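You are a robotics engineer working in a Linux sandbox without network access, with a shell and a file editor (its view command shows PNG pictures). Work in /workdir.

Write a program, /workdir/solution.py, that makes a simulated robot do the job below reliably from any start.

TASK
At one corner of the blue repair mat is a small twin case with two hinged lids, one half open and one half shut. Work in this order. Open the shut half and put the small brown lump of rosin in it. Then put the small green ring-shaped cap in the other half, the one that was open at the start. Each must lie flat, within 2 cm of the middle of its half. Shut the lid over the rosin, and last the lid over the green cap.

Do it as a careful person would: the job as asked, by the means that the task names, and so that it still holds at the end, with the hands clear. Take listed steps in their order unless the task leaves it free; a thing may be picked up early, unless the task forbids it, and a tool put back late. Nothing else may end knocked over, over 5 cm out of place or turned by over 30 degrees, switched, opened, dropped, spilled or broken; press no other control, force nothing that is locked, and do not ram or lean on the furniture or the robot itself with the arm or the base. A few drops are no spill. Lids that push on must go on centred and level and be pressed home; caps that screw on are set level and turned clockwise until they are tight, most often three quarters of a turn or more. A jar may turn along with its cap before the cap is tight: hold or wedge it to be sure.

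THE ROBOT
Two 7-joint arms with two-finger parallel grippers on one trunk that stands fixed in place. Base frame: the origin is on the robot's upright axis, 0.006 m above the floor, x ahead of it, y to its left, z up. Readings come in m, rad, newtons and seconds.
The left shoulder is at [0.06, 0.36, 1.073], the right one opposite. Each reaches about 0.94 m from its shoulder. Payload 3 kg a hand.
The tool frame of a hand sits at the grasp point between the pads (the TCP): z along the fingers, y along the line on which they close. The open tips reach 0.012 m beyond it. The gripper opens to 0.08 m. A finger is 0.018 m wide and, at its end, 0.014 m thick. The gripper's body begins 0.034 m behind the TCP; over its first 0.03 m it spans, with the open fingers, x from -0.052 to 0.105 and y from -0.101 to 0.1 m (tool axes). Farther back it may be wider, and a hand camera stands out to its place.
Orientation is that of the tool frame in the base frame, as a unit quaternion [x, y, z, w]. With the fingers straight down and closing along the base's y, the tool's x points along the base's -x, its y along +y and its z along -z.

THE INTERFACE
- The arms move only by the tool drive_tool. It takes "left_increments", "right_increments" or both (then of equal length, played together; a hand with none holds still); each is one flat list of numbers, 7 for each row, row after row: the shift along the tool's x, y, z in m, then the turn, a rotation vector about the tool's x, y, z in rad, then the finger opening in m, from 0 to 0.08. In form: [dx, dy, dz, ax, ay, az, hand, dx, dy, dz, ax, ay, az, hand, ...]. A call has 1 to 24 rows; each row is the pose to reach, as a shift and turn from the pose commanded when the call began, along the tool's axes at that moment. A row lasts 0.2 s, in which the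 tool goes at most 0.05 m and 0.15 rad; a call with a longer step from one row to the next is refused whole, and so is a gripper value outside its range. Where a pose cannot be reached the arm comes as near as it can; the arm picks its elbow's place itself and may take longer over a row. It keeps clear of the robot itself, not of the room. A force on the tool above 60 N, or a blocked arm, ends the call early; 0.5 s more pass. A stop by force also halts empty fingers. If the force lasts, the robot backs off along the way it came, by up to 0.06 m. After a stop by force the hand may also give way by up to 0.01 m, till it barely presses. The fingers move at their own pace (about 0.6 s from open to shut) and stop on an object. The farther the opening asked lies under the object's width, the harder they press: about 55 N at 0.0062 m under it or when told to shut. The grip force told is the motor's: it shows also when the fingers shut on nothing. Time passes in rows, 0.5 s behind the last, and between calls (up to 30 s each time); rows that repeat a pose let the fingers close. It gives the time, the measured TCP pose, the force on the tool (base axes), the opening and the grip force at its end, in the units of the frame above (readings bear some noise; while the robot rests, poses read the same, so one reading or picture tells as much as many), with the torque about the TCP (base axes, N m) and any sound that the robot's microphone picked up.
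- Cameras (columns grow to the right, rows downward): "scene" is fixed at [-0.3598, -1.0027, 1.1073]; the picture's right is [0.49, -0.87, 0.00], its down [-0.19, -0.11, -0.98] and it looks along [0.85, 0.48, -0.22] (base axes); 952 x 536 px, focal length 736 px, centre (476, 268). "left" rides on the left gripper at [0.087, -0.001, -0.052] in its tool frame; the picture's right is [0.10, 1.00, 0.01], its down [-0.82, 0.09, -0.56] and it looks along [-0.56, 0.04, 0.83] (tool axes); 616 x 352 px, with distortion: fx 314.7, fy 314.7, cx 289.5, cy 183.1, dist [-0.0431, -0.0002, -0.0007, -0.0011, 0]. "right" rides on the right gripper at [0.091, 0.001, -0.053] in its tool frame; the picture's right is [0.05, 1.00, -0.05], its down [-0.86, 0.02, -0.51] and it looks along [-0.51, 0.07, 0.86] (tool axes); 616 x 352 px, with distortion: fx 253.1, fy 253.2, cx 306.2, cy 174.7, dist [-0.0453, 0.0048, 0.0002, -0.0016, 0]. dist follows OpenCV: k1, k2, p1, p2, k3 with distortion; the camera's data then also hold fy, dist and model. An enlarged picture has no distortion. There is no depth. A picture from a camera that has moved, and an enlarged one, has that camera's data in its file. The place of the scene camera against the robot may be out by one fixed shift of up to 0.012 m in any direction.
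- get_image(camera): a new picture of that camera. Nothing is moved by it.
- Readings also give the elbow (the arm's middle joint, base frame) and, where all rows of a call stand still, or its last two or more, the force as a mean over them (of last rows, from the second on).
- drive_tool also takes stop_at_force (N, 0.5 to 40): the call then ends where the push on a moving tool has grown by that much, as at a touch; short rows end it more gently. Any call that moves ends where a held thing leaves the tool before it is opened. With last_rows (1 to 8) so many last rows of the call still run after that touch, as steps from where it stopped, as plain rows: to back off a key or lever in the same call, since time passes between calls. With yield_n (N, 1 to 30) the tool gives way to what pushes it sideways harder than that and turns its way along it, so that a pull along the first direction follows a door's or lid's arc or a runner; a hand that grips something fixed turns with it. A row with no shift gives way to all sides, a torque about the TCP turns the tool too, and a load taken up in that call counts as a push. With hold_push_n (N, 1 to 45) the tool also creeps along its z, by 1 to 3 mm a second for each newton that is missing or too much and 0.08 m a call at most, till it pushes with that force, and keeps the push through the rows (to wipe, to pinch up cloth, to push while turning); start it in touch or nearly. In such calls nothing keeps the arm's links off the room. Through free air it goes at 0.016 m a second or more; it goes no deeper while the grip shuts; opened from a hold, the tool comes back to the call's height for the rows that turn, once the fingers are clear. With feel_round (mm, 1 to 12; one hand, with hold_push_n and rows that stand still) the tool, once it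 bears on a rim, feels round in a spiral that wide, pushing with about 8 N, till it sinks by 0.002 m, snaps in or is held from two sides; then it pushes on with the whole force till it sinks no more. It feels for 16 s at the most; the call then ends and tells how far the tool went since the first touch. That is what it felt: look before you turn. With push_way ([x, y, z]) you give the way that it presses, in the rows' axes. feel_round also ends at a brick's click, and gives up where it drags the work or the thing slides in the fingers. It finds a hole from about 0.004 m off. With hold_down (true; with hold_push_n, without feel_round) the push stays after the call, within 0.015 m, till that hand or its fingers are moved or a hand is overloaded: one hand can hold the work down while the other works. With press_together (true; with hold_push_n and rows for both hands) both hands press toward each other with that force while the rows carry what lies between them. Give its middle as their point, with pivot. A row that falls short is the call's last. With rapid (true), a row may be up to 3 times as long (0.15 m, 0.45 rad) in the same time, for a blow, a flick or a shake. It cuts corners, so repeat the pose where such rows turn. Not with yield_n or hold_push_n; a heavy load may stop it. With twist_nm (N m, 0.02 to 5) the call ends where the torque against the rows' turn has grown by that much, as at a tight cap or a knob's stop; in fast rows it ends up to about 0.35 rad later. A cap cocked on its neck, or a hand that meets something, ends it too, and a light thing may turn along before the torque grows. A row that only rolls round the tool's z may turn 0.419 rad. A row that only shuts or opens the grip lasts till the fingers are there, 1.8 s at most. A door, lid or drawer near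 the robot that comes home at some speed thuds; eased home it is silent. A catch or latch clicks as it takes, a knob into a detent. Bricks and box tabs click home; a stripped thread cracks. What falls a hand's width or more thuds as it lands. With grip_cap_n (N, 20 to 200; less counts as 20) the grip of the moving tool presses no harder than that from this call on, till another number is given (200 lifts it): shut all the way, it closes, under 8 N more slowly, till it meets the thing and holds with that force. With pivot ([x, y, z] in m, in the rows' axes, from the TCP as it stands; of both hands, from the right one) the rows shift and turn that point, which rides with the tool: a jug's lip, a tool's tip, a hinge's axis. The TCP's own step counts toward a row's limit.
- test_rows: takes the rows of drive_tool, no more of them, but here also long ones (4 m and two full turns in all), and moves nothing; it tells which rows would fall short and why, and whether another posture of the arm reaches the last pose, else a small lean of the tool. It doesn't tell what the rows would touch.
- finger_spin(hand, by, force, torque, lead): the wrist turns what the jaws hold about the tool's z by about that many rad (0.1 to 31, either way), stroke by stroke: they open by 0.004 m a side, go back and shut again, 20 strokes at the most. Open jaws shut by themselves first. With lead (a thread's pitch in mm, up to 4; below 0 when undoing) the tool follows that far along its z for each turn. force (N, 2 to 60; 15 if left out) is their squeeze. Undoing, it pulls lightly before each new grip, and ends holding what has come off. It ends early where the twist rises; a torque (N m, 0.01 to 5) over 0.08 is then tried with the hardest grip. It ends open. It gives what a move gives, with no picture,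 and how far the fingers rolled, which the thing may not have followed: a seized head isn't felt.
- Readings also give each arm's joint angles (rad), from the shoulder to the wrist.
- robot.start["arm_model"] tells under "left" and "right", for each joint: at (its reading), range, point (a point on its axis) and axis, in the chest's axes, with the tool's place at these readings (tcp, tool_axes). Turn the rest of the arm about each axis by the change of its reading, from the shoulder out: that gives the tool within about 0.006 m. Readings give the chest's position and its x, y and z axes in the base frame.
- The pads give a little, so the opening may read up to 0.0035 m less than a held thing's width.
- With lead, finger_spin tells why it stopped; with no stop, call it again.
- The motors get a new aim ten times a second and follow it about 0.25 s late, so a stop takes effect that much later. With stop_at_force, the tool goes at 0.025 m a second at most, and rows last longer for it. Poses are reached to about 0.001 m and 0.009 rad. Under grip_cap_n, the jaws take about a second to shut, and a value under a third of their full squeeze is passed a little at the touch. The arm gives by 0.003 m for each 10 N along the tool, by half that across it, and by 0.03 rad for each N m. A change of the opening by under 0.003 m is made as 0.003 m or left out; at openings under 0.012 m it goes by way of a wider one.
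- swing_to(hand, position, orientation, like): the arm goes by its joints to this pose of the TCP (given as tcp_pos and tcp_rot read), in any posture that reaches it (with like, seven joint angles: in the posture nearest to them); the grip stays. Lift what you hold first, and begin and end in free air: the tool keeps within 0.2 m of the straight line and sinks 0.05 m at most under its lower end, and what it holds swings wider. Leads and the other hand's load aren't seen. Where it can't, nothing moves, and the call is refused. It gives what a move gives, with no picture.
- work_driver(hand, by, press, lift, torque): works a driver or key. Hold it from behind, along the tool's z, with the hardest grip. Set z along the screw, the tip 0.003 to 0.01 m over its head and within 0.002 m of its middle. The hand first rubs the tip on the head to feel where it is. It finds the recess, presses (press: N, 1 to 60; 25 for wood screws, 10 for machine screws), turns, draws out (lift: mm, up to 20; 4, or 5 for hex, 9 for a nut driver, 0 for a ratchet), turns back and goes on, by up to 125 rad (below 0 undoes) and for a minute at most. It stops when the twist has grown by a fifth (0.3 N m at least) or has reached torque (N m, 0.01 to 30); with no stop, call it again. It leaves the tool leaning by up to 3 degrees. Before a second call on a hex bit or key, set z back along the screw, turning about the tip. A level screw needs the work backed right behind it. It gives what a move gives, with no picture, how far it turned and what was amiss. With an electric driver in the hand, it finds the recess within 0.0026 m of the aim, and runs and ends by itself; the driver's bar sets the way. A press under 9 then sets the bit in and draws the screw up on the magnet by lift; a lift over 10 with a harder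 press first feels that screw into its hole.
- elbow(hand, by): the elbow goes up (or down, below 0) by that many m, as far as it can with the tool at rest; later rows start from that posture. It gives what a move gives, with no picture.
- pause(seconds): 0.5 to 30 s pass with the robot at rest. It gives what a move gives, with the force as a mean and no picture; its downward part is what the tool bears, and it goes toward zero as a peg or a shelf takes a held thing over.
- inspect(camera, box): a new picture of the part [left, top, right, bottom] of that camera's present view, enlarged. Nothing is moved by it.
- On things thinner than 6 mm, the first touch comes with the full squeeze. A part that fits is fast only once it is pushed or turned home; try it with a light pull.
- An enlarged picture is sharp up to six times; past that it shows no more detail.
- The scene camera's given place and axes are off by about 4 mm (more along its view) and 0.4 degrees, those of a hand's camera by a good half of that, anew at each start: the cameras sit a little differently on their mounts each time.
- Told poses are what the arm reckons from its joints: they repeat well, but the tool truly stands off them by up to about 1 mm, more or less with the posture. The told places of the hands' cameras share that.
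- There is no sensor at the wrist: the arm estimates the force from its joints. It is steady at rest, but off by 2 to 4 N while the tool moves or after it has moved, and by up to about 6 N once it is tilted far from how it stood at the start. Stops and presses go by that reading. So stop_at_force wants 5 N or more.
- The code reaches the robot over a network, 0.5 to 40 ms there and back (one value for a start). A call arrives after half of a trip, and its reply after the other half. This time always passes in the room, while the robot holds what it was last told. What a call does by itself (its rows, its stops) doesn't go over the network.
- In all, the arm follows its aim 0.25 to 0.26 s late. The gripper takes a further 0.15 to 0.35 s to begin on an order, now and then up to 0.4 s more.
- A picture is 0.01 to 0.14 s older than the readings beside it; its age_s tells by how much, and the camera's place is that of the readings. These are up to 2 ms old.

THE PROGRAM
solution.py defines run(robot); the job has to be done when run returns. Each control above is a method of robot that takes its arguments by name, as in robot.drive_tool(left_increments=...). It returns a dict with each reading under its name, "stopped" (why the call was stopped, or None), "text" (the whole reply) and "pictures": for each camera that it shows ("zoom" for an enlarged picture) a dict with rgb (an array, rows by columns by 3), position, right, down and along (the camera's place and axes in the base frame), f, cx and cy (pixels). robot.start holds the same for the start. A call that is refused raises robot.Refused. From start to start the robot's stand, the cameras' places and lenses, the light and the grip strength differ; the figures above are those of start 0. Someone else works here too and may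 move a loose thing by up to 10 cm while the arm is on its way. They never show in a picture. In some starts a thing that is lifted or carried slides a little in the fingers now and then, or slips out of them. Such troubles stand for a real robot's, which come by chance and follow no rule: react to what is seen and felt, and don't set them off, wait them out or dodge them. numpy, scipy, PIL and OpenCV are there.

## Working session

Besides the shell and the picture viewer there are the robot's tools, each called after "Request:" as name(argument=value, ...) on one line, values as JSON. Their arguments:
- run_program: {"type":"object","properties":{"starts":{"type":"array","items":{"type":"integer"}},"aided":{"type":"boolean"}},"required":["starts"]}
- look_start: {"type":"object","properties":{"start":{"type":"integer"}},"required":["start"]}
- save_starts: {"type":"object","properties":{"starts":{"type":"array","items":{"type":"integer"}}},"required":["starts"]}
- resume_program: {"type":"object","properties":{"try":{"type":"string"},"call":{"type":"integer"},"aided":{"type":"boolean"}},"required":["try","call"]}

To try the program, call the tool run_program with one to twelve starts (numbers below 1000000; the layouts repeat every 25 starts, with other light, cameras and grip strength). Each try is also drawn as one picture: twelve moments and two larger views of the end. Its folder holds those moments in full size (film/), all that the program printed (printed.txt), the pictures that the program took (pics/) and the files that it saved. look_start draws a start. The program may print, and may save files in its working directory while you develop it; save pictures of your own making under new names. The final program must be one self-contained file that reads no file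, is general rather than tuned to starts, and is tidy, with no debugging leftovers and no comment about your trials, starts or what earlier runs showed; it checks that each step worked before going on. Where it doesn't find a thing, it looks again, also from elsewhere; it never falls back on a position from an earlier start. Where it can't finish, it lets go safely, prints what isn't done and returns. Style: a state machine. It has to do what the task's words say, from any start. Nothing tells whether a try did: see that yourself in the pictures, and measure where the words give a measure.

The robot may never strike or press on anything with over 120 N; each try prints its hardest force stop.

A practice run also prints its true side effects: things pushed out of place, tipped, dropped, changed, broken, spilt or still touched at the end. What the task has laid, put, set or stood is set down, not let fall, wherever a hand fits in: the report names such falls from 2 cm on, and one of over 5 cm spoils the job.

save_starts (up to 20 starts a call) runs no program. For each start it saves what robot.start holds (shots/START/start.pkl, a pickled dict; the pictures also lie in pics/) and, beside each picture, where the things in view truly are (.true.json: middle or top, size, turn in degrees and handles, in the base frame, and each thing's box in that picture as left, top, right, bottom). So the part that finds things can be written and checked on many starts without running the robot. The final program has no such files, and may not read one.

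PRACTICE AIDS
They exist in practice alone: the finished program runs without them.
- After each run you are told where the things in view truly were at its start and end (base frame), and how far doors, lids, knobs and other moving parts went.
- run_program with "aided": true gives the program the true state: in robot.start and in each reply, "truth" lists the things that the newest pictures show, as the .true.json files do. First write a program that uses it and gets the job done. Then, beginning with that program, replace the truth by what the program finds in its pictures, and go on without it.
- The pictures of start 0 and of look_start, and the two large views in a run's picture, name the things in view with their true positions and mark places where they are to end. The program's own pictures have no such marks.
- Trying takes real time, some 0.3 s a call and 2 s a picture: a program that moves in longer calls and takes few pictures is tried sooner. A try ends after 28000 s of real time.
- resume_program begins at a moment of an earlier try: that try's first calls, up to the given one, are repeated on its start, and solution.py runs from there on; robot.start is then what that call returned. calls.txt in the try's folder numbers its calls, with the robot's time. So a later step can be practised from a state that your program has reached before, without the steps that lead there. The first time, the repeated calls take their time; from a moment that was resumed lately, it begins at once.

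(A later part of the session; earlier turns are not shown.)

Request:
run_program(starts=[1], aided=true)

```text
start 1: the program ran to its end; ended at 98 s after 57 calls; force stops 0; side effects: none; picture: runs/010_start1/film.png
truly, at the start (base frame, m): right screw box lid middle [0.639, 0.094, 0.794], turned to -0.0 degrees (shut 0.0, open 110.0); rosin lump middle [0.524, 0.034, 0.791], turned -86.0 degrees; silicone repair mat middle [0.526, -0.048, 0.79], turned -84.0 degrees; green tube cap middle [0.457, 0.019, 0.789], turned 117.0 degrees; left screw box lid middle [0.665, 0.151, 0.816], turned to 110.0 degrees (shut 0.0, open 110.0); alcohol bottle cap middle [0.476, 0.198, 0.964], turned 7.0 degrees; alcohol bottle middle [0.476, 0.198, 0.874], turned 7.0 degrees; nozzle cap middle [0.727, -0.202, 0.901], turned -134.0 degrees; old phone battery middle [0.457, -0.155, 0.793], turned -89.0 degrees; opened phone middle [0.457, -0.144, 0.793], turned -89.0 degrees; bamboo toothbrush middle [0.49, -0.251, 0.795], turned 33.0 degrees; SIM tray middle [0.474, 0.115, 0.79], turned -97.0 degrees; green screwdriver middle [0.495, -0.261, 0.792], turned -150.0 degrees; yellow-capped screwdriver middle [0.444, -0.257, 0.792], turned -153.0 degrees; vibration motor board middle [0.641, -0.2, 0.794], turned 6.0 degrees; front camera module middle [0.601, -0.225, 0.79], turned -36.0 degrees
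truly, at the end (base frame, m): right screw box lid middle [0.674, 0.096, 0.817], turned to 108.8 degrees (shut 0.0, open 110.0); rosin lump middle [0.528, 0.033, 0.791], turned -86.0 degrees; silicone repair mat middle [0.529, -0.048, 0.79], turned -85.0 degrees; green tube cap middle [0.461, 0.019, 0.789], turned 116.0 degrees; left screw box lid middle [0.67, 0.149, 0.816], turned to 110.0 degrees (shut 0.0, open 110.0); alcohol bottle cap middle [0.476, 0.198, 0.964], turned 7.0 degrees; spare logic board middle [0.602, 0.078, 0.789], turned -83.0 degrees; phone back cover middle [0.495, 0.101, 0.791], turned -85.0 degrees; camera module middle [0.595, 0.101, 0.789], turned 104.0 degrees; SIM tray middle [0.479, 0.115, 0.79], turned -97.0 degrees; spare charging board middle [0.595, 0.133, 0.789], turned -108.0 degrees; alcohol bottle middle [0.476, 0.198, 0.874], turned 7.0 degrees; board cover plate middle [0.585, 0.156, 0.791], turned -92.0 degrees; opened phone middle [0.459, -0.144, 0.793], turned -89.0 degrees; old phone battery middle [0.46, -0.155, 0.793], turned -89.0 degrees; nozzle cap middle [0.727, -0.202, 0.901], turned -134.0 degrees
truly, parts that move: right screw box lid turns from 0 (shut) to 110 (open) degrees: -0 at the start, -0 to 108.8 on the way, 108.8 at the end; left screw box lid turns from 0 (shut) to 110 (open) degrees: 110 at the start, 110 to 110 on the way, 110 at the end; left desk drawer slides from 0 (shut) to 310 (open) mm: 0 at the start, 0 to 0 on the way, 0 at the end
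Stopped: could not push the lid open
Not done: open the shut half; put the rosin in; put the green cap in; shut the wide half; shut the narrow half
```

```bash
cd /workdir; cat $(ls -d runs/* | tail -1)/out.txt | tr -s ' ' | sed 's/array//g' | cut -c1-170
```

```text
STATE find_bench t 0
 mat (([-5.8, 1.6, 4.2]), -0.5)
STATE choose_arm t 0
 idle left [ 287.1 274. 1089. ] None
 t8.0 n7 tips [-110.2 -89.2 109.5] att [30.3 0. -0.2] w80.0 g0 F [-0.9 0.3 0.8] M [-0. -0.1 -0.1] q4 1.92 
STATE survey_case t 8.0
 t9.7 n6 tips [-44.8 -36.5 110.3] att [44.7 -0.2 0.2] w80.0 g0 F [-0.4 0.3 0.8] M [-0.1 0. -0.1] q4 1.51 
 match 0.73 (([-1. , 0.4, 1.4]), 0.2)
 t13.3 n12 tips [-39.7 -15. 69.8] att [105.1 0.2 0.1] w80.0 g0 F [-0.4 0.8 0.4] M [ 0. -0. -0.] q4 1.42 
 match 0.65 (([ 1.3, -1.7, 2.4]), 0.4)
 t18.3 n18 tips [-45. -34.9 69.7] att [-0.1 -0.1 -0.1] w80.0 g0 F [-0. 0.7 0.1] M [-0.1 0.1 0. ] q4 1.50 
 match 0.75 (([-2.6, -1.4, 2.2]), 0.2)
 fit (([-0.4, -0.1, 2.5]), -0.1) mount [ 2.6 2.6 0.4 4.1 -9.2 2.2] res [0.7 0.4 0.6]
STATE pry_catch t 18.3
 t21.5 n4 tips [-40.3 -26.5 7.3] att [-0.1 0.1 3.7] w68.0 g0 F [-0.9 0.7 0.8] M [-0.1 -0.1 -0.1] q4 1.49 
 t22.2 n1 tips [-40.3 -27.9 1.7] att [-0.1 -0. 3.6] w68.0 g0 F [-0.6 0.6 0.4] M [ 0. -0.1 -0.1] q4 1.49 
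 t25.2 n12 tips [-39.6 -27.3 -8. ] att [-0.1 -0. 3.7] w68.0 g0 F [ 0. -0.6 1.2] M [0.1 0. 0. ] q4 1.48 row 12 (right): touch as
 fit (([-0.4, -0.1, -0.3]), -0.1) mount [ 2.7 1.2 2.7 4.2 -9.4 2.1] res [0.7 0.4 0.6]
 t26.8 n5 tips [-39.5 -26.8 -4.2] att [0.3 0. 3.1] w61.1 g40 F [1.4 2.8 2. ] M [-0.1 -0.2 0.1] q4 1.48 
 t27.5 n1 tips [-39.5 -26.7 -5.1] att [0.3 0.2 3.8] w61.1 g40 F [0.4 2.6 3.6] M [-0.2 -0. 0.2] q4 1.48 
 t28.2 n1 tips [-39.5 -26.8 -5.1] att [0.3 0.2 3.9] w61.1 g40 F [1.7 4.2 1.8] M [-0.5 -0.1 -0.1] q4 1.49 
 t28.9 n1 tips [-39.5 -26.8 -5.2] att [0.3 0.2 4. ] w61.1 g40 F [2.3 6. 3.7] M [-1.4 0. -0.1] q4 1.49 
 t29.6 n1 tips [-39.5 -26.8 -5.5] att [0.3 0.2 4.2] w61.3 g41 F [3.1 7.8 3.2] M [-1.9 0.1 -0.1] q4 1.49 
 t30.4 n1 tips [-39.7 -26.8 -6.3] att [0.3 0.4 4.9] w61.3 g41 F [2.5 8.4 1.8] M [-2. -0.1 -0. ] q4 1.50 
 t31.1 n1 tips [-39.6 -27.2 -7.2] att [ 0.2 -0.1 8.3] w61.7 g43 F [-1. 2.4 8. ] M [-0.4 0. 0. ] q4 1.53 
 t33.0 n1 tips [-39.7 -27.4 -8. ] att [0.2 0. 7.7] w71.6 g0 F [-0.3 -0.4 0.6] M [ 0.1 -0. -0.1] q4 1.52 
 t33.8 n1 tips [-40.4 -27.8 7.7] att [0.2 0.1 9.2] w71.6 g0 F [-0.9 1. -0.3] M [-0.1 -0.1 -0. ] q4 1.55 
STATE check_opening t 33.8
 t37.3 n15 tips [-33.9 -5.6 69.8] att [79.9 -0.2 0. ] w79.6 g0 F [ 0.3 -0.2 0.8] M [0.1 0.1 0.1] q4 1.35 
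 match 0.68 (([-0.2, -1.1, 0.1]), -0.2)
 lid wide half 7.5 true 6.3
 lid narrow half 107.5 true 110.0
STATE lift_lid t 37.3
 t41.1 n14 tips [-46.9 -26.5 12.4] att [0.2 0. 0.2] w71.6 g0 F [-0.3 -0.2 2.2] M [ 0. -0.1 -0. ] q4 1.49 
 t42.8 n6 tips [-47.2 -27.1 0.3] att [-0.3 -0.1 0.2] w71.6 g0 F [0.2 0.6 1.5] M [-0.1 -0.1 0.1] q4 1.48 
 t44.5 n1 tips [-47.2 -27. 0.4] att [-0.3 -0.1 -0.2] w61.3 g21 F [0.7 1.8 0.5] M [0.6 0.1 0.2] q4 1.48 
 t47.2 n11 tips [-22.5 -28.1 31.8] att [-0.5 -0.3 0. ] w61.3 g20 F [-4.5 -4. -1.7] M [ 0.4 0.1 -0.1] q4 1.36 
 t49.2 n1 tips [-22.4 -28.1 31.9] att [-0.5 -0.3 0. ] w72.2 g0 F [-0.8 -1.2 -0.1] M [ 0.1 -0.1 -0. ] q4 1.36 
STATE check_opening t 49.2
 t52.5 n14 tips [-35.4 -4.6 70.1] att [80.5 0.5 -0.1] w80.0 g0 F [ 0. -0.5 -0.3] M [ 0.1 0. -0. ] q4 1.36 
 match 0.64 (([-0.3, -0.4, -0.4]), -0.0)
 lid wide half 66.0 true 58.5
 lid narrow half 107.5 true 110.0
STATE push_lid_open t 52.5
 t58.1 n4 tips [-38.5 -36.9 31. ] att [89.5 -0.1 -0.1] w0.0 g0 F [-1.2 0.4 0.3] M [ 0. -0.1 -0.1] q4 1.45 
 t61.0 n12 tips [ -5.6 -36.6 30. ] att [90.2 -0.2 -0.2] w0.0 g0 F [-0.4 0.2 0.7] M [-0.1 0. -0.1] q4 1.27 
 t61.8 n1 tips [-13.2 -37. 29.6] att [90.1 -0.1 0.3] w0.0 g0 F [-0.2 0.4 0.8] M [ 0. -0. -0.] q4 1.32 
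STATE check_opening t 61.8
 t63.3 n5 tips [-35.2 -4.5 70. ] att [80.1 0.2 -0. ] w79.6 g0 F [-0.4 -0.7 -0.2] M [ 0.1 -0.1 -0. ] q4 1.34 
 match 0.78 (([-0.2, 0.2, -0.5]), -0.0)
 lid wide half 67.0 true 108.2
 lid narrow half 110.0 true 110.0
STATE push_lid_open t 63.3
 t69.0 n4 tips [-38.4 -37.6 31. ] att [89.9 0.2 -0.1] w0.0 g0 F [0. 0.4 1. ] M [-0. 0. -0.] q4 1.46 
 t72.0 n12 tips [ -5.1 -36.2 30.9] att [89.9 -0.2 -0.2] w0.0 g0 F [-1.2 -0.6 0.4] M [-0. -0.2 0.1] q4 1.26 
 t72.7 n1 tips [-12.6 -36.9 30. ] att [90.4 -0.2 0.3] w0.0 g0 F [ 1.4 -0.1 -0.3] M [ 0.1 0.1 -0.1] q4 1.32 
STATE check_opening t 72.7
 t74.2 n5 tips [-35.5 -4.4 69.8] att [80. 0.5 -0.1] w80.0 g0 F [0.3 0.4 0.2] M [ 0. 0. -0.1] q4 1.34 
 match 0.79 (([-0.3, 0.1, -0.5]), -0.0)
 lid wide half 66.5 true 108.2
 lid narrow half 109.5 true 110.0
STATE push_lid_open t 74.2
 t79.8 n4 tips [-38.9 -36.7 30.8] att [89.7 -0.2 -0.1] w0.0 g0 F [-0.7 -0. 0.9] M [ 0. -0. 0.1] q4 1.45 
 t82.7 n12 tips [ -5.3 -37.1 30.3] att [90.2 -0.3 -0.2] w0.0 g0 F [-0.2 0.3 0.2] M [-0. -0.1 -0. ] q4 1.26 
 t83.4 n1 tips [-12.9 -37.4 30.8] att [90.2 0.3 0.3] w0.0 g0 F [-0. -0.5 0.3] M [ 0.2 -0. -0.1] q4 1.33 
STATE check_opening t 83.4
 t85.0 n5 tips [-34.6 -4.4 69.5] att [79.7 0.1 0.1] w79.8 g0 F [ 0.2 -0.5 -0.7] M [ 0.2 -0.1 -0. ] q4 1.33 
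 match 0.80 (([-0.2, 0.2, -0.6]), -0.0)
 lid wide half 67.0 true 108.8
 lid narrow half 110.0 true 110.0
STATE push_lid_open t 85.0
 t90.3 n4 tips [-38. -37.3 32.2] att [90.2 -0. -0.2] w0.0 g0 F [0.1 0.4 0.1] M [ 0. -0. -0.1] q4 1.45 
 t93.1 n11 tips [ -5.4 -37.4 29.1] att [90.1 -0.2 -0.1] w0.0 g0 F [-0.3 -0.8 0.7] M [ 0. 0. -0.1] q4 1.27 
 t93.8 n1 tips [-13.2 -37.9 29.4] att [90.1 -0.1 -0.1] w0.0 g0 F [0.3 0.6 1.1] M [ 0.1 0. -0. ] q4 1.32 
STATE check_opening t 93.8
 t95.3 n5 tips [-35.1 -3.9 70.7] att [79.5 0. 0.3] w79.8 g0 F [-0.6 0.2 -0.4] M [-0.1 0. -0. ] q4 1.33 
 match 0.80 (([-0.2, 0.4, -0.4]), -0.0)
 lid wide half 67.0 true 108.8
 lid narrow half 110.0 true 110.0
STATE push_lid_open t 95.3
STATE give_up t 95.3
 t96.3 n1 tips [-35.1 -4.5 70.6] att [79.5 0. 0.3] w79.8 g0 F [-0.5 0. -0.4] M [-0.1 0. -0. ] q4 1.33 
STATE withdraw t 96.3
 t98.5 n8 tips [-130. -110.2 169.4] att [60.3 0. -0.3] w79.8 g0 F [0.8 0.9 0.1] M [-0. 0. -0.] q4 1.97 
END ['open the shut half', 'put the rosin in', 'put the green cap in', 'shut the wide half', 'shut the narrow half'] {'find the blue mat': 1, 'make out the case': 1, 'fre
```

```bash
cd /workdir && ls && ls runs dev && wc -l src/*.py && cat src/a_head.py src/b_vision.py
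```

```text
__pycache__
dev
m1.png
m2.png
m_right.png
m_scene.png
mk.sh
pics
runs
shots
solution.py
src
start0
tr.py
dev:
e1.py
e2.py
e3.py
e4.py
e5.py
e6.py
e7.py
exp.py
hook.py
k1.py
k2.py
lib0.py
ov.py
p1.py
show.py
t1.py
t2.py
t3.py
viz.py

runs:
002_start1
004_start1
005_start1
006_start1
007_start1
008_start1
009_start4
010_start1
   35 src/a_head.py
  158 src/b_vision.py
  220 src/c_fit.py
  225 src/d_arm.py
  473 src/e_job.py
 1111 total
"""Puts the rosin and the green cap into the twin case on the repair mat and shuts both lids.

Places on the bench are given in the case frame: its origin lies on the hinge line between
the two halves, at the height of the case's rim; x runs from the lids' tabs to their hinges,
y along the hinges towards the narrow half, z up. All lengths are in metres.
"""
import collections
import copy
import itertools
from typing import NamedTuple

import cv2
import numpy as np
from scipy.optimize import least_squares, minimize
from scipy.spatial.transform import Rotation

MM = 0.001
UP = np.array([0.0, 0.0, 1.0])


def mm(*values):
    return np.array(values, float) * MM


def unit(v):
    return np.asarray(v, float) / np.linalg.norm(v)


def turn(rotvec):
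    return cv2.Rodrigues(np.asarray(rotvec, float))[0]


def rotvec_of(matrix):
    return Rotation.from_matrix(matrix).as_rotvec()


# ---------------------------------------------------------------- the shapes of the work

TABLE_Z, FLOOR_Z, TRAY_Z, RIM_Z, LID_Z = mm(-10.3, -7.0, -3.2, 0.0, 2.0)
LID_LENGTH, TAB_RADIUS = mm(46.3, 5.7)
CASE_MIDDLE = mm(-35, -5, 0)
MAT_OUTLINE = mm([0, 68], [-300, 68], [-300, -382], [0, -382], [0, -283], [-80, -283],
                 [-94, -271], [-94, -60], [0, -60])
TRAYS = (mm(-83.2, -47.8, -60.0, -8.3), mm(-83.2, -47.8, -7.4, 40.5))
BOX_FRONT, BOX_BACK = mm(-47.0, -1.5)
WALL = 2.0 * MM


class Half(NamedTuple):
    """One half of the case, with the y of its two outer sides."""
    name: str
    right: float
    left: float

    @property
    def middle(self):
        return np.array([-LID_LENGTH / 2, (self.right + self.left) / 2, FLOOR_Z])


WIDE = Half("wide half", *mm(-58.0, 4.0))
NARROW = Half("narrow half", *mm(5.3, 47.4))


class Frame:
    """A level frame, given in the robot's base frame."""

    def __init__(self, x, y, z, yaw):
        self.origin = np.array([x, y, z])
        self.yaw = yaw
        self.axes = turn(UP * yaw)

    def to_base(self, points):
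        return self.origin + np.asarray(points) @ self.axes.T

    def from_base(self, points):
        return (np.asarray(points) - self.origin) @ self.axes

    def moved(self, x, y, z, yaw=0.0):
        return Frame(*self.to_base([x, y, z]), self.yaw + yaw)


# ---------------------------------------------------------------- seeing

class View:
    """A picture with its camera. Pixel coordinates count from the first pixel's middle."""

    def __init__(self, picture):
        self.rgb = np.ascontiguousarray(picture["rgb"], dtype=np.uint8)
        self.position = np.array(picture["position"], float)
        self.axes = np.array([picture["right"], picture["down"], picture["along"]], float).T
        self.focal = np.array([picture["f"], picture.get("fy", picture["f"])], float)
        self.centre = np.array([picture["cx"], picture["cy"]], float) - 0.5
        self.lens = np.array(picture.get("dist", np.zeros(5)), float)
        self.size = np.array(self.rgb.shape[1::-1])

    def remounted(self, mount):
        """The same view with the camera shifted and turned on its bracket."""
        view = copy.copy(self)
        view.position = self.position + self.axes @ mount[:3]
        view.axes = self.axes @ turn(mount[3:])
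        return view

    def project(self, points):
        """Pixels of points in the base frame, and whether the picture covers them."""
        local = (points - self.position) @ self.axes
        depth = np.maximum(local[..., 2], 0.01)
        x, y = local[..., 0] / depth, local[..., 1] / depth
        k1, k2, p1, p2, k3 = self.lens
        r2 = np.minimum(x * x + y * y, 4.0)
        gain = 1 + r2 * (k1 + r2 * (k2 + r2 * k3))
        bent = np.stack([x * gain + 2 * p1 * x * y + p2 * (r2 + 2 * x * x),
                         y * gain + 2 * p2 * x * y + p1 * (r2 + 2 * y * y)], -1)
        pixels = bent * self.focal + self.centre
        covered = (depth > 0.01) & (r2 < 4.0) & np.all((pixels >= 0) & (pixels <= self.size - 1), -1)
        return pixels, covered

    def sample(self, image, points):
        """Values of an image of this view at a two-dimensional array of points."""
        pixels, covered = self.project(points)
        return sample(image, pixels), covered


def sample(image, pixels):
    grid = np.clip(pixels, -1e4, 1e4).astype(np.float32)
    return cv2.remap(image, grid, None, cv2.INTER_LINEAR, borderMode=cv2.BORDER_REPLICATE)


def level_grid(xs, ys, z):
    x, y = np.meshgrid(xs, ys, indexing="ij")
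    return np.stack([x, y, np.full_like(x, z)], -1)


def is_blue(rgb):
    hue, saturation, value = cv2.split(cv2.cvtColor(rgb, cv2.COLOR_RGB2HSV))
    return (hue > 89) & (hue < 115) & (saturation > 160) & (value > 45)


def is_wood(rgb):
    hue, saturation, value = cv2.split(cv2.cvtColor(rgb, cv2.COLOR_RGB2HSV))
    return (hue > 6) & (hue < 34) & (saturation > 60) & (value > 70)


def mat_template(step):
    """Points on and round the mat, and for each how much it belongs to the mat (0 to 1)."""
    low, high = MAT_OUTLINE.min(0) - 0.06, MAT_OUTLINE.max(0) + 0.06
    points = level_grid(np.arange(low[0], high[0], step), np.arange(low[1], high[1], step), FLOOR_Z)
    outline = MAT_OUTLINE.astype(np.float32)
    depth = [cv2.pointPolygonTest(outline, (float(x), float(y)), True) for x, y, _ in points.reshape(-1, 3)]
    return points, np.clip(np.reshape(depth, points.shape[:2]) / step + 0.5, 0, 1).astype(np.float32)


def mat_evidence(rgb):
    """Per pixel, the evidence for 'on the mat' and for 'beside it'. Clutter tells little."""
    blue, wood = is_blue(rgb), is_wood(rgb)
    evidence = np.stack([1.2 * blue - 0.8 * wood - 0.2, 0.3 * wood - 1.0 * blue], -1)
    return cv2.GaussianBlur(evidence.astype(np.float32), (0, 0), 1.5)


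def find_mat(views):
    """The case frame, to about a centimetre, from the mat's outline; None if it is not seen."""
    layers = [(view, mat_evidence(view.rgb)) for view in views]

    def evidence_at(points):
        samples = [view.sample(evidence, points) for view, evidence in layers]
        return sum(values * covered[..., None] for values, covered in samples)

    step, half = 0.012, 110
    points, inside = mat_template(step)
    weights = np.stack([inside, 1 - inside], -1)
    span = np.arange(-half, half) * step
    guesses = []
    for z in np.arange(0.6, 0.96, 0.025):
        plan = evidence_at(level_grid(span, span, z))
        for degrees in range(-180, 180, 6):
            turned = cv2.warpAffine(plan, cv2.getRotationMatrix2D((half, half), -degrees, 1), plan.shape[:2])
            _, score, _, (column, row) = cv2.minMaxLoc(cv2.matchTemplate(turned, weights, cv2.TM_CCORR))
            yaw = np.radians(degrees)
            origin = turn(UP * yaw) @ (np.array([span[row], span[column], z]) - points[0, 0])
            guesses.append((score, np.append(origin, yaw)))
    points, inside = mat_template(0.004)
    weights = np.stack([inside, 1 - inside], -1)

    def misfit(pose):
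        return -float(np.sum(evidence_at(Frame(*pose).to_base(points)) * weights))

    fits = []
    for _, pose in sorted(guesses, key=lambda guess: -guess[0])[:3]:
        simplex = pose + np.vstack([np.zeros(4), np.diag([0.012, 0.012, 0.012, 0.04])])
        fits.append(minimize(misfit, pose, method="Nelder-Mead",
                             options={"initial_simplex": simplex, "xatol": 3e-4, "fatol": 1.0}))
    best = min(fits, key=lambda fit: fit.fun)
    return Frame(*best.x) if -best.fun > 0.3 * inside.sum() else None
```

```bash
cd /workdir && cat src/c_fit.py
```

```text
def edge(start, end, z):
    """Rows of point and normal along an edge that has a bright top face on its left."""
    start, end = np.append(start, z), np.append(end, z)
    length = np.linalg.norm(end - start)
    along = (end - start) / length
    points = start + np.arange(4 * MM, length - 3 * MM, 2.5 * MM)[:, None] * along
    return np.hstack([points, np.tile(np.cross(UP, along), (len(points), 1))])


def outline(x0, x1, y0, y1, z, hole=False):
    corners = [(x0, y0), (x1, y0), (x1, y1), (x0, y1)][::-1 if hole else 1]
    return np.vstack([edge(corners[i - 1], corners[i], z) for i in range(4)])


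def rim(x0, x1, y0, y1, z):
    return np.vstack([outline(x0, x1, y0, y1, z), outline(x0 + WALL, x1 - WALL, y0 + WALL, y1 - WALL, z, True)])


def case_edges(shut_halves):
    """The edges of the case, of the trays before it and of the mat round it."""
    parts = [rim(*tray, TRAY_Z) for tray in TRAYS]
    for half in (WIDE, NARROW):
        if half in shut_halves:
            parts.append(outline(-LID_LENGTH, 0.0, half.right, half.left, LID_Z))
        else:
            parts.append(rim(BOX_FRONT, BOX_BACK, half.right, half.left, RIM_Z))
    nook = MAT_OUTLINE[-2]
    parts.append(edge(MAT_OUTLINE[0], MAT_OUTLINE[0] - mm(90, 0), FLOOR_Z))
    parts.append(edge(nook - mm(0, 40), nook, FLOOR_Z))
    return np.vstack(parts)


def edge_strength(view, pixels_per_mm):
    """The picture's gradient of blue, levelled so that strong edges do not outvote weak ones."""
    blue = np.maximum(view.rgb @ np.array([-0.5, 0.5, 0.5], np.float32), 0)
    blue = cv2.GaussianBlur(np.log(blue + 25), (0, 0), 0.3 * pixels_per_mm)
    gradient = np.stack(np.gradient(blue)[::-1], -1) * pixels_per_mm
    return (gradient / (np.linalg.norm(gradient, axis=-1, keepdims=True) + 0.13)).astype(np.float32)


def edges_in_picture(view, frame, edges):
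    """Pixels and normals of the edges in the picture, and which of them it covers."""
    points, normals = edges[:, :3], edges[:, 3:]
    pixels, covered = view.project(frame.to_base(points))
    along = view.project(frame.to_base(points + np.cross(normals, UP) * MM))[0] - pixels
    across = along[:, ::-1] * [1, -1]
    return pixels, across / np.linalg.norm(across, axis=1, keepdims=True), covered


def slide_edges(view, frame, edges, strength, scale, doubt):
    """The frame, within doubt of the given one, whose edges lie best on those of the picture."""
    reach = int(doubt * scale)
    padded = cv2.copyMakeBorder(strength, reach, reach + 1, reach, reach + 1, cv2.BORDER_CONSTANT)
    middle = frame.to_base(CASE_MIDDLE)
    ray = unit(middle - view.position)
    best_score, best = -np.inf, frame
    for depth, yaw in itertools.product(np.arange(-doubt, doubt + MM, 2 * MM), (-0.015, 0.0, 0.015)):
        trial = Frame(*(frame.origin + ray * depth), frame.yaw + yaw)
        pixels, across, covered = edges_in_picture(view, trial, edges)
        score = np.zeros((2 * reach + 1, 2 * reach + 1), np.float32)
        for (column, row), (nx, ny) in zip(np.rint(pixels[covered]).astype(int), across[covered].tolist()):
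            window = padded[row:row + 2 * reach + 1, column:column + 2 * reach + 1]
            score += window[..., 0] * nx + window[..., 1] * ny
        _, peak, _, place = cv2.minMaxLoc(score)
        if peak > best_score:
            distance = (middle + ray * depth - view.position) @ view.axes[:, 2]
            shift = view.axes[:, :2] @ ((np.array(place) - reach) * distance / view.focal)
            best_score, best = peak, Frame(*(trial.origin + shift), trial.yaw)
    return best


class EdgeMatch:
    """The places in one picture at which the edges of the case are seen."""

    def __init__(self, view, frame, edges, doubt):
        self.view = view
        scale = view.focal[0] / ((frame.to_base(CASE_MIDDLE) - view.position) @ view.axes[:, 2])
        strength = edge_strength(view, scale * MM)
        frame = slide_edges(view, frame, edges, strength, scale, doubt)
        for window in mm(1.4, 0.9, 0.6):
            pixels, across, covered = edges_in_picture(view, frame, edges)
            offsets = np.linspace(-window, window, 41) * scale
            probes = pixels[:, None] + offsets[None, :, None] * across[:, None]
            profile = np.sum(sample(strength, probes) * across[:, None], -1)
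            peak = profile.argmax(1)
            found = covered & (profile.max(1) > 0.25) & (peak > 0) & (peak < 40)
            self.points, self.across = edges[found, :3], across[found]
            self.pixels = probes[np.arange(len(peak)), peak][found]
            self.share = found.sum() / len(edges)
            if self.share < 0.1:
                break
            step = least_squares(lambda s, f=frame: self.errors(f.moved(*s), np.zeros(6)), np.zeros(4),
                                 loss="soft_l1", f_scale=0.5, x_scale=MM).x
            frame = frame.moved(*step)
        self.frame = frame

    def at_height(self, height):
        """The case frame that fits this picture, given the height of the rim."""
        rise = height - self.frame.origin[2]
        fit = least_squares(lambda s: self.errors(self.frame.moved(s[0], s[1], rise, s[2]), np.zeros(6)),
                            np.zeros(3), loss="soft_l1", f_scale=0.5, x_scale=MM)
        return self.frame.moved(fit.x[0], fit.x[1], rise, fit.x[2])

    def errors(self, frame, mount):
        pixels, _ = self.view.remounted(mount).project(frame.to_base(self.points))
        return np.sum((pixels - self.pixels) * self.across, 1)


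def fit_case(matches, height=None):
    """The case frame and the camera's offset on its bracket that explain several pictures."""
    frame = matches[0].frame
    spread = np.array([0.003, 0.003, 0.004, 0.005, 0.005, 0.005])

    def errors(x):
        moved = frame.moved(*x[:4])
        felt = 0.0 if height is None else (moved.origin[2] - height) / (0.01 * MM)
        seen = np.concatenate([match.errors(moved, x[4:]) for match in matches])
        return np.concatenate([seen / (1 + (seen / 0.5) ** 2) ** 0.25, 2 * x[4:] / spread, [felt]])

    x = least_squares(errors, np.zeros(10), x_scale=MM).x
    return frame.moved(*x[:4]), x[4:]


def lid_point(radius, degrees, y, above=0.0):
    """A point on a lid that stands open by so many degrees, in the case frame."""
    return turn([0.0, np.radians(degrees), 0.0]) @ np.array([-radius, y, above])


def lid_angle(view, frame, half):
    """How many degrees a lid stands open, by its outline; None where it is not made out."""
    scale = view.focal[0] / ((frame.to_base(half.middle) - view.position) @ view.axes[:, 2])
    image = cv2.GaussianBlur(np.log(view.rgb.astype(np.float32) + 30), (0, 0), 0.4 * MM * scale)
    radii = np.linspace(14 * MM, LID_LENGTH - 4 * MM, 12)
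    ys = [y for y in np.linspace(half.right + 4 * MM, half.left - 4 * MM, 20) if abs(y - half.middle[1]) > 7 * MM]
    tab = np.linspace(-0.9, 0.9, 7)
    border = [(-r, y, 0, out) for r in radii for y, out in ((half.right, -1), (half.left, 1))]
    border += [(-LID_LENGTH, y, -1, 0) for y in ys]
    border += [(MM - LID_LENGTH - TAB_RADIUS * c, half.middle[1] + TAB_RADIUS * s, -c, s)
               for c, s in zip(np.cos(tab), np.sin(tab))]
    border = np.array(border)
    angles = np.arange(0.0, 112.0, 0.5)
    hinged = np.array([turn([0.0, np.radians(angle), 0.0]).T for angle in angles])
    contrast = []
    for face in (0.0, LID_Z):
        points = np.column_stack([border[:, :2], np.full(len(border), face)])
        along = np.column_stack([-border[:, 3], border[:, 2], np.zeros(len(border))]) * MM
        pixels, covered = view.project(frame.to_base(points @ hinged))
        across = (view.project(frame.to_base((points + along) @ hinged))[0] - pixels)[..., ::-1] * [1, -1]
        across *= 0.5 * MM * scale / (np.linalg.norm(across, axis=-1, keepdims=True) + 1e-9)
        step = np.linalg.norm(sample(image, pixels + across) - sample(image, pixels - across), axis=-1)
        contrast.append(covered * step / (step + 0.12))
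    face = level_grid(-radii, np.linspace(half.right + 4 * MM, half.left - 4 * MM, 24), LID_Z / 2)
    colours, _ = view.sample(image, frame.to_base(face.reshape(-1, 3) @ hinged))
    uneven = np.linalg.norm(colours - np.median(colours, axis=1, keepdims=True), axis=-1)
    score = np.mean(contrast, axis=(0, 2)) - np.mean(np.minimum(uneven, 0.5), axis=1)
    return angles[score.argmax()] if score.max() > 0.2 else None


class Item(NamedTuple):
    """A thing to put away: its range of hue (0 to 180), its rough size and its half."""
    name: str
    hues: tuple
    length: float
    width: float
    height: float
    half: Half


ROSIN = Item("rosin", (2, 30), *mm(17.3, 13.0, 6.2), WIDE)
CAP = Item("green cap", (35, 84), *mm(15.0, 15.0, 4.0), NARROW)


class Sighting(NamedTuple):
    """Where an item lies in the case frame, with the points of other things near it."""
    centre: np.ndarray
    heading: float
    misfit: float
    clutter: np.ndarray


def find_item(view, frame, item, low, high):
    """The blob between two corners on the bench that is most like the item, or None."""
    step = 0.5 * MM
    grid = level_grid(np.arange(low[0], high[0], step), np.arange(low[1], high[1], step), FLOOR_Z + item.height / 2)
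    rgb, covered = view.sample(view.rgb, frame.to_base(grid))
    rgb = cv2.GaussianBlur(rgb, (0, 0), 1.0)
    hue, saturation, value = cv2.split(cv2.cvtColor(rgb, cv2.COLOR_RGB2HSV))
    blue = is_blue(rgb)
    tinted = covered & (hue >= item.hues[0]) & (hue <= item.hues[1]) & (saturation > 45) & (value > 20)
    disc = cv2.getStructuringElement(cv2.MORPH_ELLIPSE, (7, 7))
    tinted = cv2.morphologyEx(tinted.astype(np.uint8), cv2.MORPH_OPEN, np.ones((3, 3), np.uint8))
    tinted = cv2.morphologyEx(tinted, cv2.MORPH_CLOSE, disc)
    sightings = []
    for contour in cv2.findContours(tinted, cv2.RETR_EXTERNAL, cv2.CHAIN_APPROX_SIMPLE)[0]:
        hull = cv2.convexHull(contour)
        if not 0.25 < cv2.contourArea(hull) * step ** 2 / (item.length * item.width) < 2.2:
            continue
        blob = cv2.fillConvexPoly(np.zeros_like(tinted), hull, 1)
        points = grid[blob > 0]
        centre = points.mean(0)
        ray = centre - frame.from_base(view.position)
        smear = ray[:2] / ray[2] * item.height
        variances, directions = np.linalg.eigh(np.cov(points[:, :2].T) - smear_variance(item, smear))
        width, length = 3.9 * np.sqrt(np.maximum(variances, 1e-8))
        near = cv2.dilate(blob, disc, iterations=2) > 0
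        ring = (cv2.dilate(blob, disc, iterations=4) > 0) & ~near
        misfit = abs(np.log(length / item.length)) + abs(np.log(width / item.width)) + 0.6 * (1 - blue[ring].mean())
        clutter = grid[covered & ~blue & ~is_wood(rgb) & ~near][::4]
        clutter = clutter[np.linalg.norm(clutter - centre, axis=1) < 0.045]
        sightings.append(Sighting(centre, np.degrees(np.arctan2(directions[1, 1], directions[0, 1])), misfit, clutter))
    best = min(sightings, key=lambda sighting: sighting.misfit, default=None)
    return best if best and best.misfit < 0.7 else None


def smear_variance(item, smear):
    """The spread that the item's side adds to its outline when it is seen at a slant."""
    size = np.linalg.norm(smear) + 1e-9
    return np.outer(smear, smear) * (1 / 12 + 0.125 * item.width / size)
```

```bash
cd /workdir && cat src/d_arm.py
```

```text
# ---------------------------------------------------------------- planning

TIP = 12 * MM
FINGER_HALF_WIDTH = 9 * MM
FINGER_THICKNESS = 14 * MM
ROW_STEP, ROW_TURN, MAX_ROWS = 0.04, 0.13, 24
LEAST_ELBOW_BEND = 0.74
WANTED_ROOM, LEAST_ROOM = 20 * MM, 2 * MM

# Keep-out boxes round the mat in the case frame: low corner, high corner, room wanted.
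TALL_THINGS = np.array([
    mm(-310, 113, -800, 600, 135, 1500, 20),     # glass pane
    mm(-274, 78, -800, -222, 135, 1500, 20),     # near post
    mm(138, 66, -10, 190, 135, 1500, 20),        # far post
    mm(-225, 66, -10, -127, 120, 160, 15),       # bottle
    mm(-205, 70, -10, -145, 120, 185, 20),       # its cap
    mm(-90, -800, -10, 300, -305, 125, 20),      # laptop and flux bottle
    mm(110, -800, -10, 330, -340, 340, 20),      # laptop screen
])
BENCH = mm(-310, -1200, -800, 600, 135, 4, 8)


class Trouble(Exception):
    """A step cannot be done."""


class Pose(NamedTuple):
    position: np.ndarray
    axes: np.ndarray

    def raised(self, height):
        return Pose(self.position + UP * height, self.axes)

    def turned_about(self, point, rotvec):
        rotation = turn(rotvec)
        return Pose(point + rotation @ (self.position - point), rotation @ self.axes)


def attitude(yaw, ahead=0.0, aside=0.0):
    """Tool axes with the fingers down, turned by yaw, then pointed along x and y (degrees)."""
    return turn(np.radians([aside, -ahead, 0.0])) @ turn(UP * np.radians(yaw)) @ np.diag([-1.0, 1.0, -1.0])


def between(start, end, step=ROW_STEP, angle=ROW_TURN):
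    """Evenly spaced poses after start, up to end."""
    shift, spin = end.position - start.position, rotvec_of(start.axes.T @ end.axes)
    count = int(max(1, np.ceil(np.linalg.norm(shift) / step), np.ceil(np.linalg.norm(spin) / angle)))
    return [Pose(start.position + shift * k, start.axes @ turn(spin * k)) for k in np.arange(1, count + 1) / count]


def through(start, poses, step=ROW_STEP, angle=ROW_TURN):
    return [pose for a, b in zip([start, *poses], poses) for pose in between(a, b, step, angle)]


def lid_boxes(half, degrees):
    """Keep-out lines along an open lid's upper edge and tab."""
    middle = half.middle[1]
    lines = [(LID_LENGTH, half.right, half.left), (LID_LENGTH + 4.5 * MM, middle - 3 * MM, middle + 3 * MM)]
    return np.array([[*lid_point(radius, degrees, y0), *lid_point(radius, degrees, y1), 4 * MM]
                     for radius, y0, y1 in lines])


def hand_balls(inward, camera_position, camera_along):
    """Balls (x, y, z, radius) in the tool frame that fill the hand; the last two are the fingers."""
    balls = [(x, y, -40, 6) for x in (-13, -4, 4, 13) for y in np.linspace(-96, 96, 31)]
    balls += [(x, y, z, 20) for x, z in ((-6, -62), (6, -62), (-12, -84), (12, -84)) for y in np.linspace(-84, 84, 7)]
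    balls += [(-40, y, z, 14) for y in (-8, 8) for z in (-62, -84)]
    balls += [(0, 0, z, 50) for z in (-135, -175, -215, -250)]
    balls += [(-42, -42 * inward, -128, 32), (0, 92 * inward, -105, 15), (58, 0, -84, 14)]
    balls += [(*(camera_position / MM - 14 * camera_along), 22), (0, -30, -12, 28), (0, 30, -12, 28)]
    return np.array(balls) * MM


class Chain:
    """Kinematics and bulk of one arm."""

    def __init__(self, start, side, eye):
        model = start["arm_model"][side]
        chest, axes = np.array(start["chest position"]), np.array(start["chest axes"])
        self.zero = np.array(model["at"])
        self.low, self.high = np.array(model["range"]).T + [[0.06], [-0.06]]
        self.low[3] = LEAST_ELBOW_BEND
        self.points = chest + np.array(model["point"]) @ axes
        self.axes = np.array([unit(axis) for axis in np.array(model["axis"]) @ axes])
        self.tool = Pose(chest + np.array(model["tcp"]) @ axes,
                         Rotation.from_matrix((np.array(model["tool_axes"]) @ axes).T).as_matrix())
        self.inward = 1 if side == "right" else -1
        self.hand = hand_balls(self.inward, eye.position, eye.axes[:, 2])

    def place(self, joints):
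        """The tool's pose, and a point and the direction of each joint's axis."""
        rotation, shift = np.eye(3), np.zeros(3)
        points, axes = np.empty((7, 3)), np.empty((7, 3))
        for i, angle in enumerate(joints - self.zero):
            points[i], axes[i] = rotation @ self.points[i] + shift, rotation @ self.axes[i]
            rotation = rotation @ turn(self.axes[i] * angle)
            shift = points[i] - rotation @ self.points[i]
        return Pose(rotation @ self.tool.position + shift, rotation @ self.tool.axes), points, axes

    def follow(self, joints, goal):
        """The nearest joint angles that give a nearby pose; None where it is out of reach."""
        low, high = np.minimum(self.low, joints - 0.02), np.maximum(self.high, joints + 0.02)
        for _ in range(6):
            pose, points, axes = self.place(joints)
            error = np.append(goal.position - pose.position, cv2.Rodrigues(goal.axes @ pose.axes.T)[0])
            if np.abs(error).max() < 3e-4:
                return joints if np.all((joints > low) & (joints < high)) else None
            jacobian = np.hstack([np.cross(axes, pose.position - points), axes]).T
            joints = joints + jacobian.T @ np.linalg.solve(jacobian @ jacobian.T + 1e-6 * np.eye(6), error)
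        return None

    def balls(self, joints):
        pose, points, axes = self.place(joints)
        shoulder, elbow, wrist = points[0], points[3], points[4]
        upper, bulge = unit(points[2] - shoulder), axes[5] * self.inward
        back = axes[4] * np.sign(axes[4] @ (elbow - wrist))
        arm = [(shoulder + upper * d, 0.065) for d in (0.1, 0.18, 0.26)]
        arm += [(elbow + axes[3] * d, 0.068) for d in (-0.045, 0.045)]
        arm += [(wrist + back * d + bulge * b, radius) for d, b, radius in (
            (0, 0, 0.058), (0, 0.08, 0.058), (0.06, 0.085, 0.045), (0.12, 0.075, 0.04),
            (0.18, 0.04, 0.058), (0.24, 0, 0.062), (0.31, 0, 0.062))]
        hand = np.column_stack([pose.position + self.hand[:, :3] @ pose.axes.T, self.hand[:, 3]])
        return np.vstack([[[*centre, radius] for centre, radius in arm], hand])


def room_left(balls, frame, boxes):
    """For each box, its distance from the arm. The fingers count for the tall things only."""
    centres = frame.from_base(balls[:, :3])[:, None]
    outside = np.maximum(np.maximum(boxes[:, :3] - centres, centres - boxes[:, 3:6]), 0.0)
    room = np.linalg.norm(outside, axis=2) - balls[:, 3:]
    room[-2:, len(TALL_THINGS):] = np.inf
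    return room.min(axis=0)


def gap_between(balls, others):
    distance = np.linalg.norm(balls[:, None, :3] - others[:, :3], axis=2)
    return np.min(distance - balls[:, 3:] - others[:, 3])


# ---------------------------------------------------------------- moving

class Arm:
    """One arm: its newest readings, the pose and opening it was last told, and its moves."""

    def __init__(self, robot, side):
        self.robot, self.side = robot, side
        self.read(robot.start)
        self.aim, self.opening = self.pose, self.width
        self.start_view = View(robot.start["pictures"][side])
        self.eye = Pose((self.start_view.position - self.pose.position) @ self.pose.axes,
                        self.pose.axes.T @ self.start_view.axes)
        self.chain = Chain(robot.start, side, self.eye)

    def read(self, reply):
        side = self.side
        self.pose = Pose(np.array(reply[side + "_tcp_pos"]), Rotation.from_quat(reply[side + "_tcp_rot"]).as_matrix())
        self.joints = np.array(reply[side + "_joint angles"])
        self.force = np.array(reply[side + "_ft_force"])
        self.torque = np.array(reply[side + "_ft_torque"])
        self.width = reply[side + "_gripper_width"]
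        self.clicked = "click" in reply["text"]

    def play(self, poses, opening=None, **options):
        """Drives through the poses, one a row. Returns why it stopped early, or None."""
        if opening is not None:
            self.opening = opening
        for first in range(0, len(poses), MAX_ROWS):
            part, (origin, axes) = poses[first:first + MAX_ROWS], self.aim
            rows = [[*((pose.position - origin) @ axes), *rotvec_of(axes.T @ pose.axes), np.clip(self.opening, 0, 0.08)]
                    for pose in part]
            reply = self.robot.drive_tool(**{self.side + "_increments": np.ravel(rows).tolist()}, **options)
            self.read(reply)
            if reply["stopped"]:
                self.aim = self.pose
                return reply["stopped"]
            self.aim = part[-1]
        return None

    def move(self, *poses, step=ROW_STEP, angle=ROW_TURN, rest=0, **options):
        rows = through(self.aim, poses, step, angle)
        return self.play(rows + rows[-1:] * rest, **options)

    def travel(self, *poses, **options):
        """A move that begins in free air, where the arm stands as it was told."""
        self.aim = self.pose
        return self.move(*poses, **options)

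    def set_fingers(self, opening, **options):
        return self.play([self.aim], opening, **options)

    def look(self, points=None):
        """A picture from the hand's camera, enlarged to the part that holds the given points."""
        if points is None:
            return View(self.robot.get_image(camera=self.side)["pictures"][self.side])
        view = copy.copy(self.start_view)
        view.position = self.pose.position + self.pose.axes @ self.eye.position
        view.axes = self.pose.axes @ self.eye.axes
        pixels = np.clip(view.project(points)[0], 0, view.size)
        size = view.size * np.clip(np.max(np.ptp(pixels, axis=0) / view.size), 1 / 6, 0.95)
        corner = np.clip((pixels.min(0) + pixels.max(0) - size) / 2, 0, view.size - size)
        box = [int(value) for value in (*corner, *(corner + size))]
        return View(self.robot.inspect(camera=self.side, box=box)["pictures"]["zoom"])

    def rehearse(self, poses, frame, lids=(), joints=None):
        """How far a path eats into the room wanted round things, and the joints at its end.

        The first is infinite where the path is out of reach or would touch something.
        """
        joints = self.joints if joints is None else joints
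        boxes = np.vstack([TALL_THINGS, BENCH, *lids])
        at_start = room_left(self.chain.balls(joints), frame, boxes)
        least, wanted = np.minimum(LEAST_ROOM, at_start - MM), np.minimum(boxes[:, 6], at_start)
        worst = 0.0
        for pose in through(self.chain.place(joints)[0], poses, 0.03, 0.2):
            joints = self.chain.follow(joints, pose)
            if joints is None:
                return np.inf, None
            room = room_left(self.chain.balls(joints), frame, boxes)
            if np.any(room < least):
                return np.inf, None
            wanted = np.clip(room, wanted, boxes[:, 6])
            worst = max(worst, np.max(wanted - room))
        return worst, joints
```

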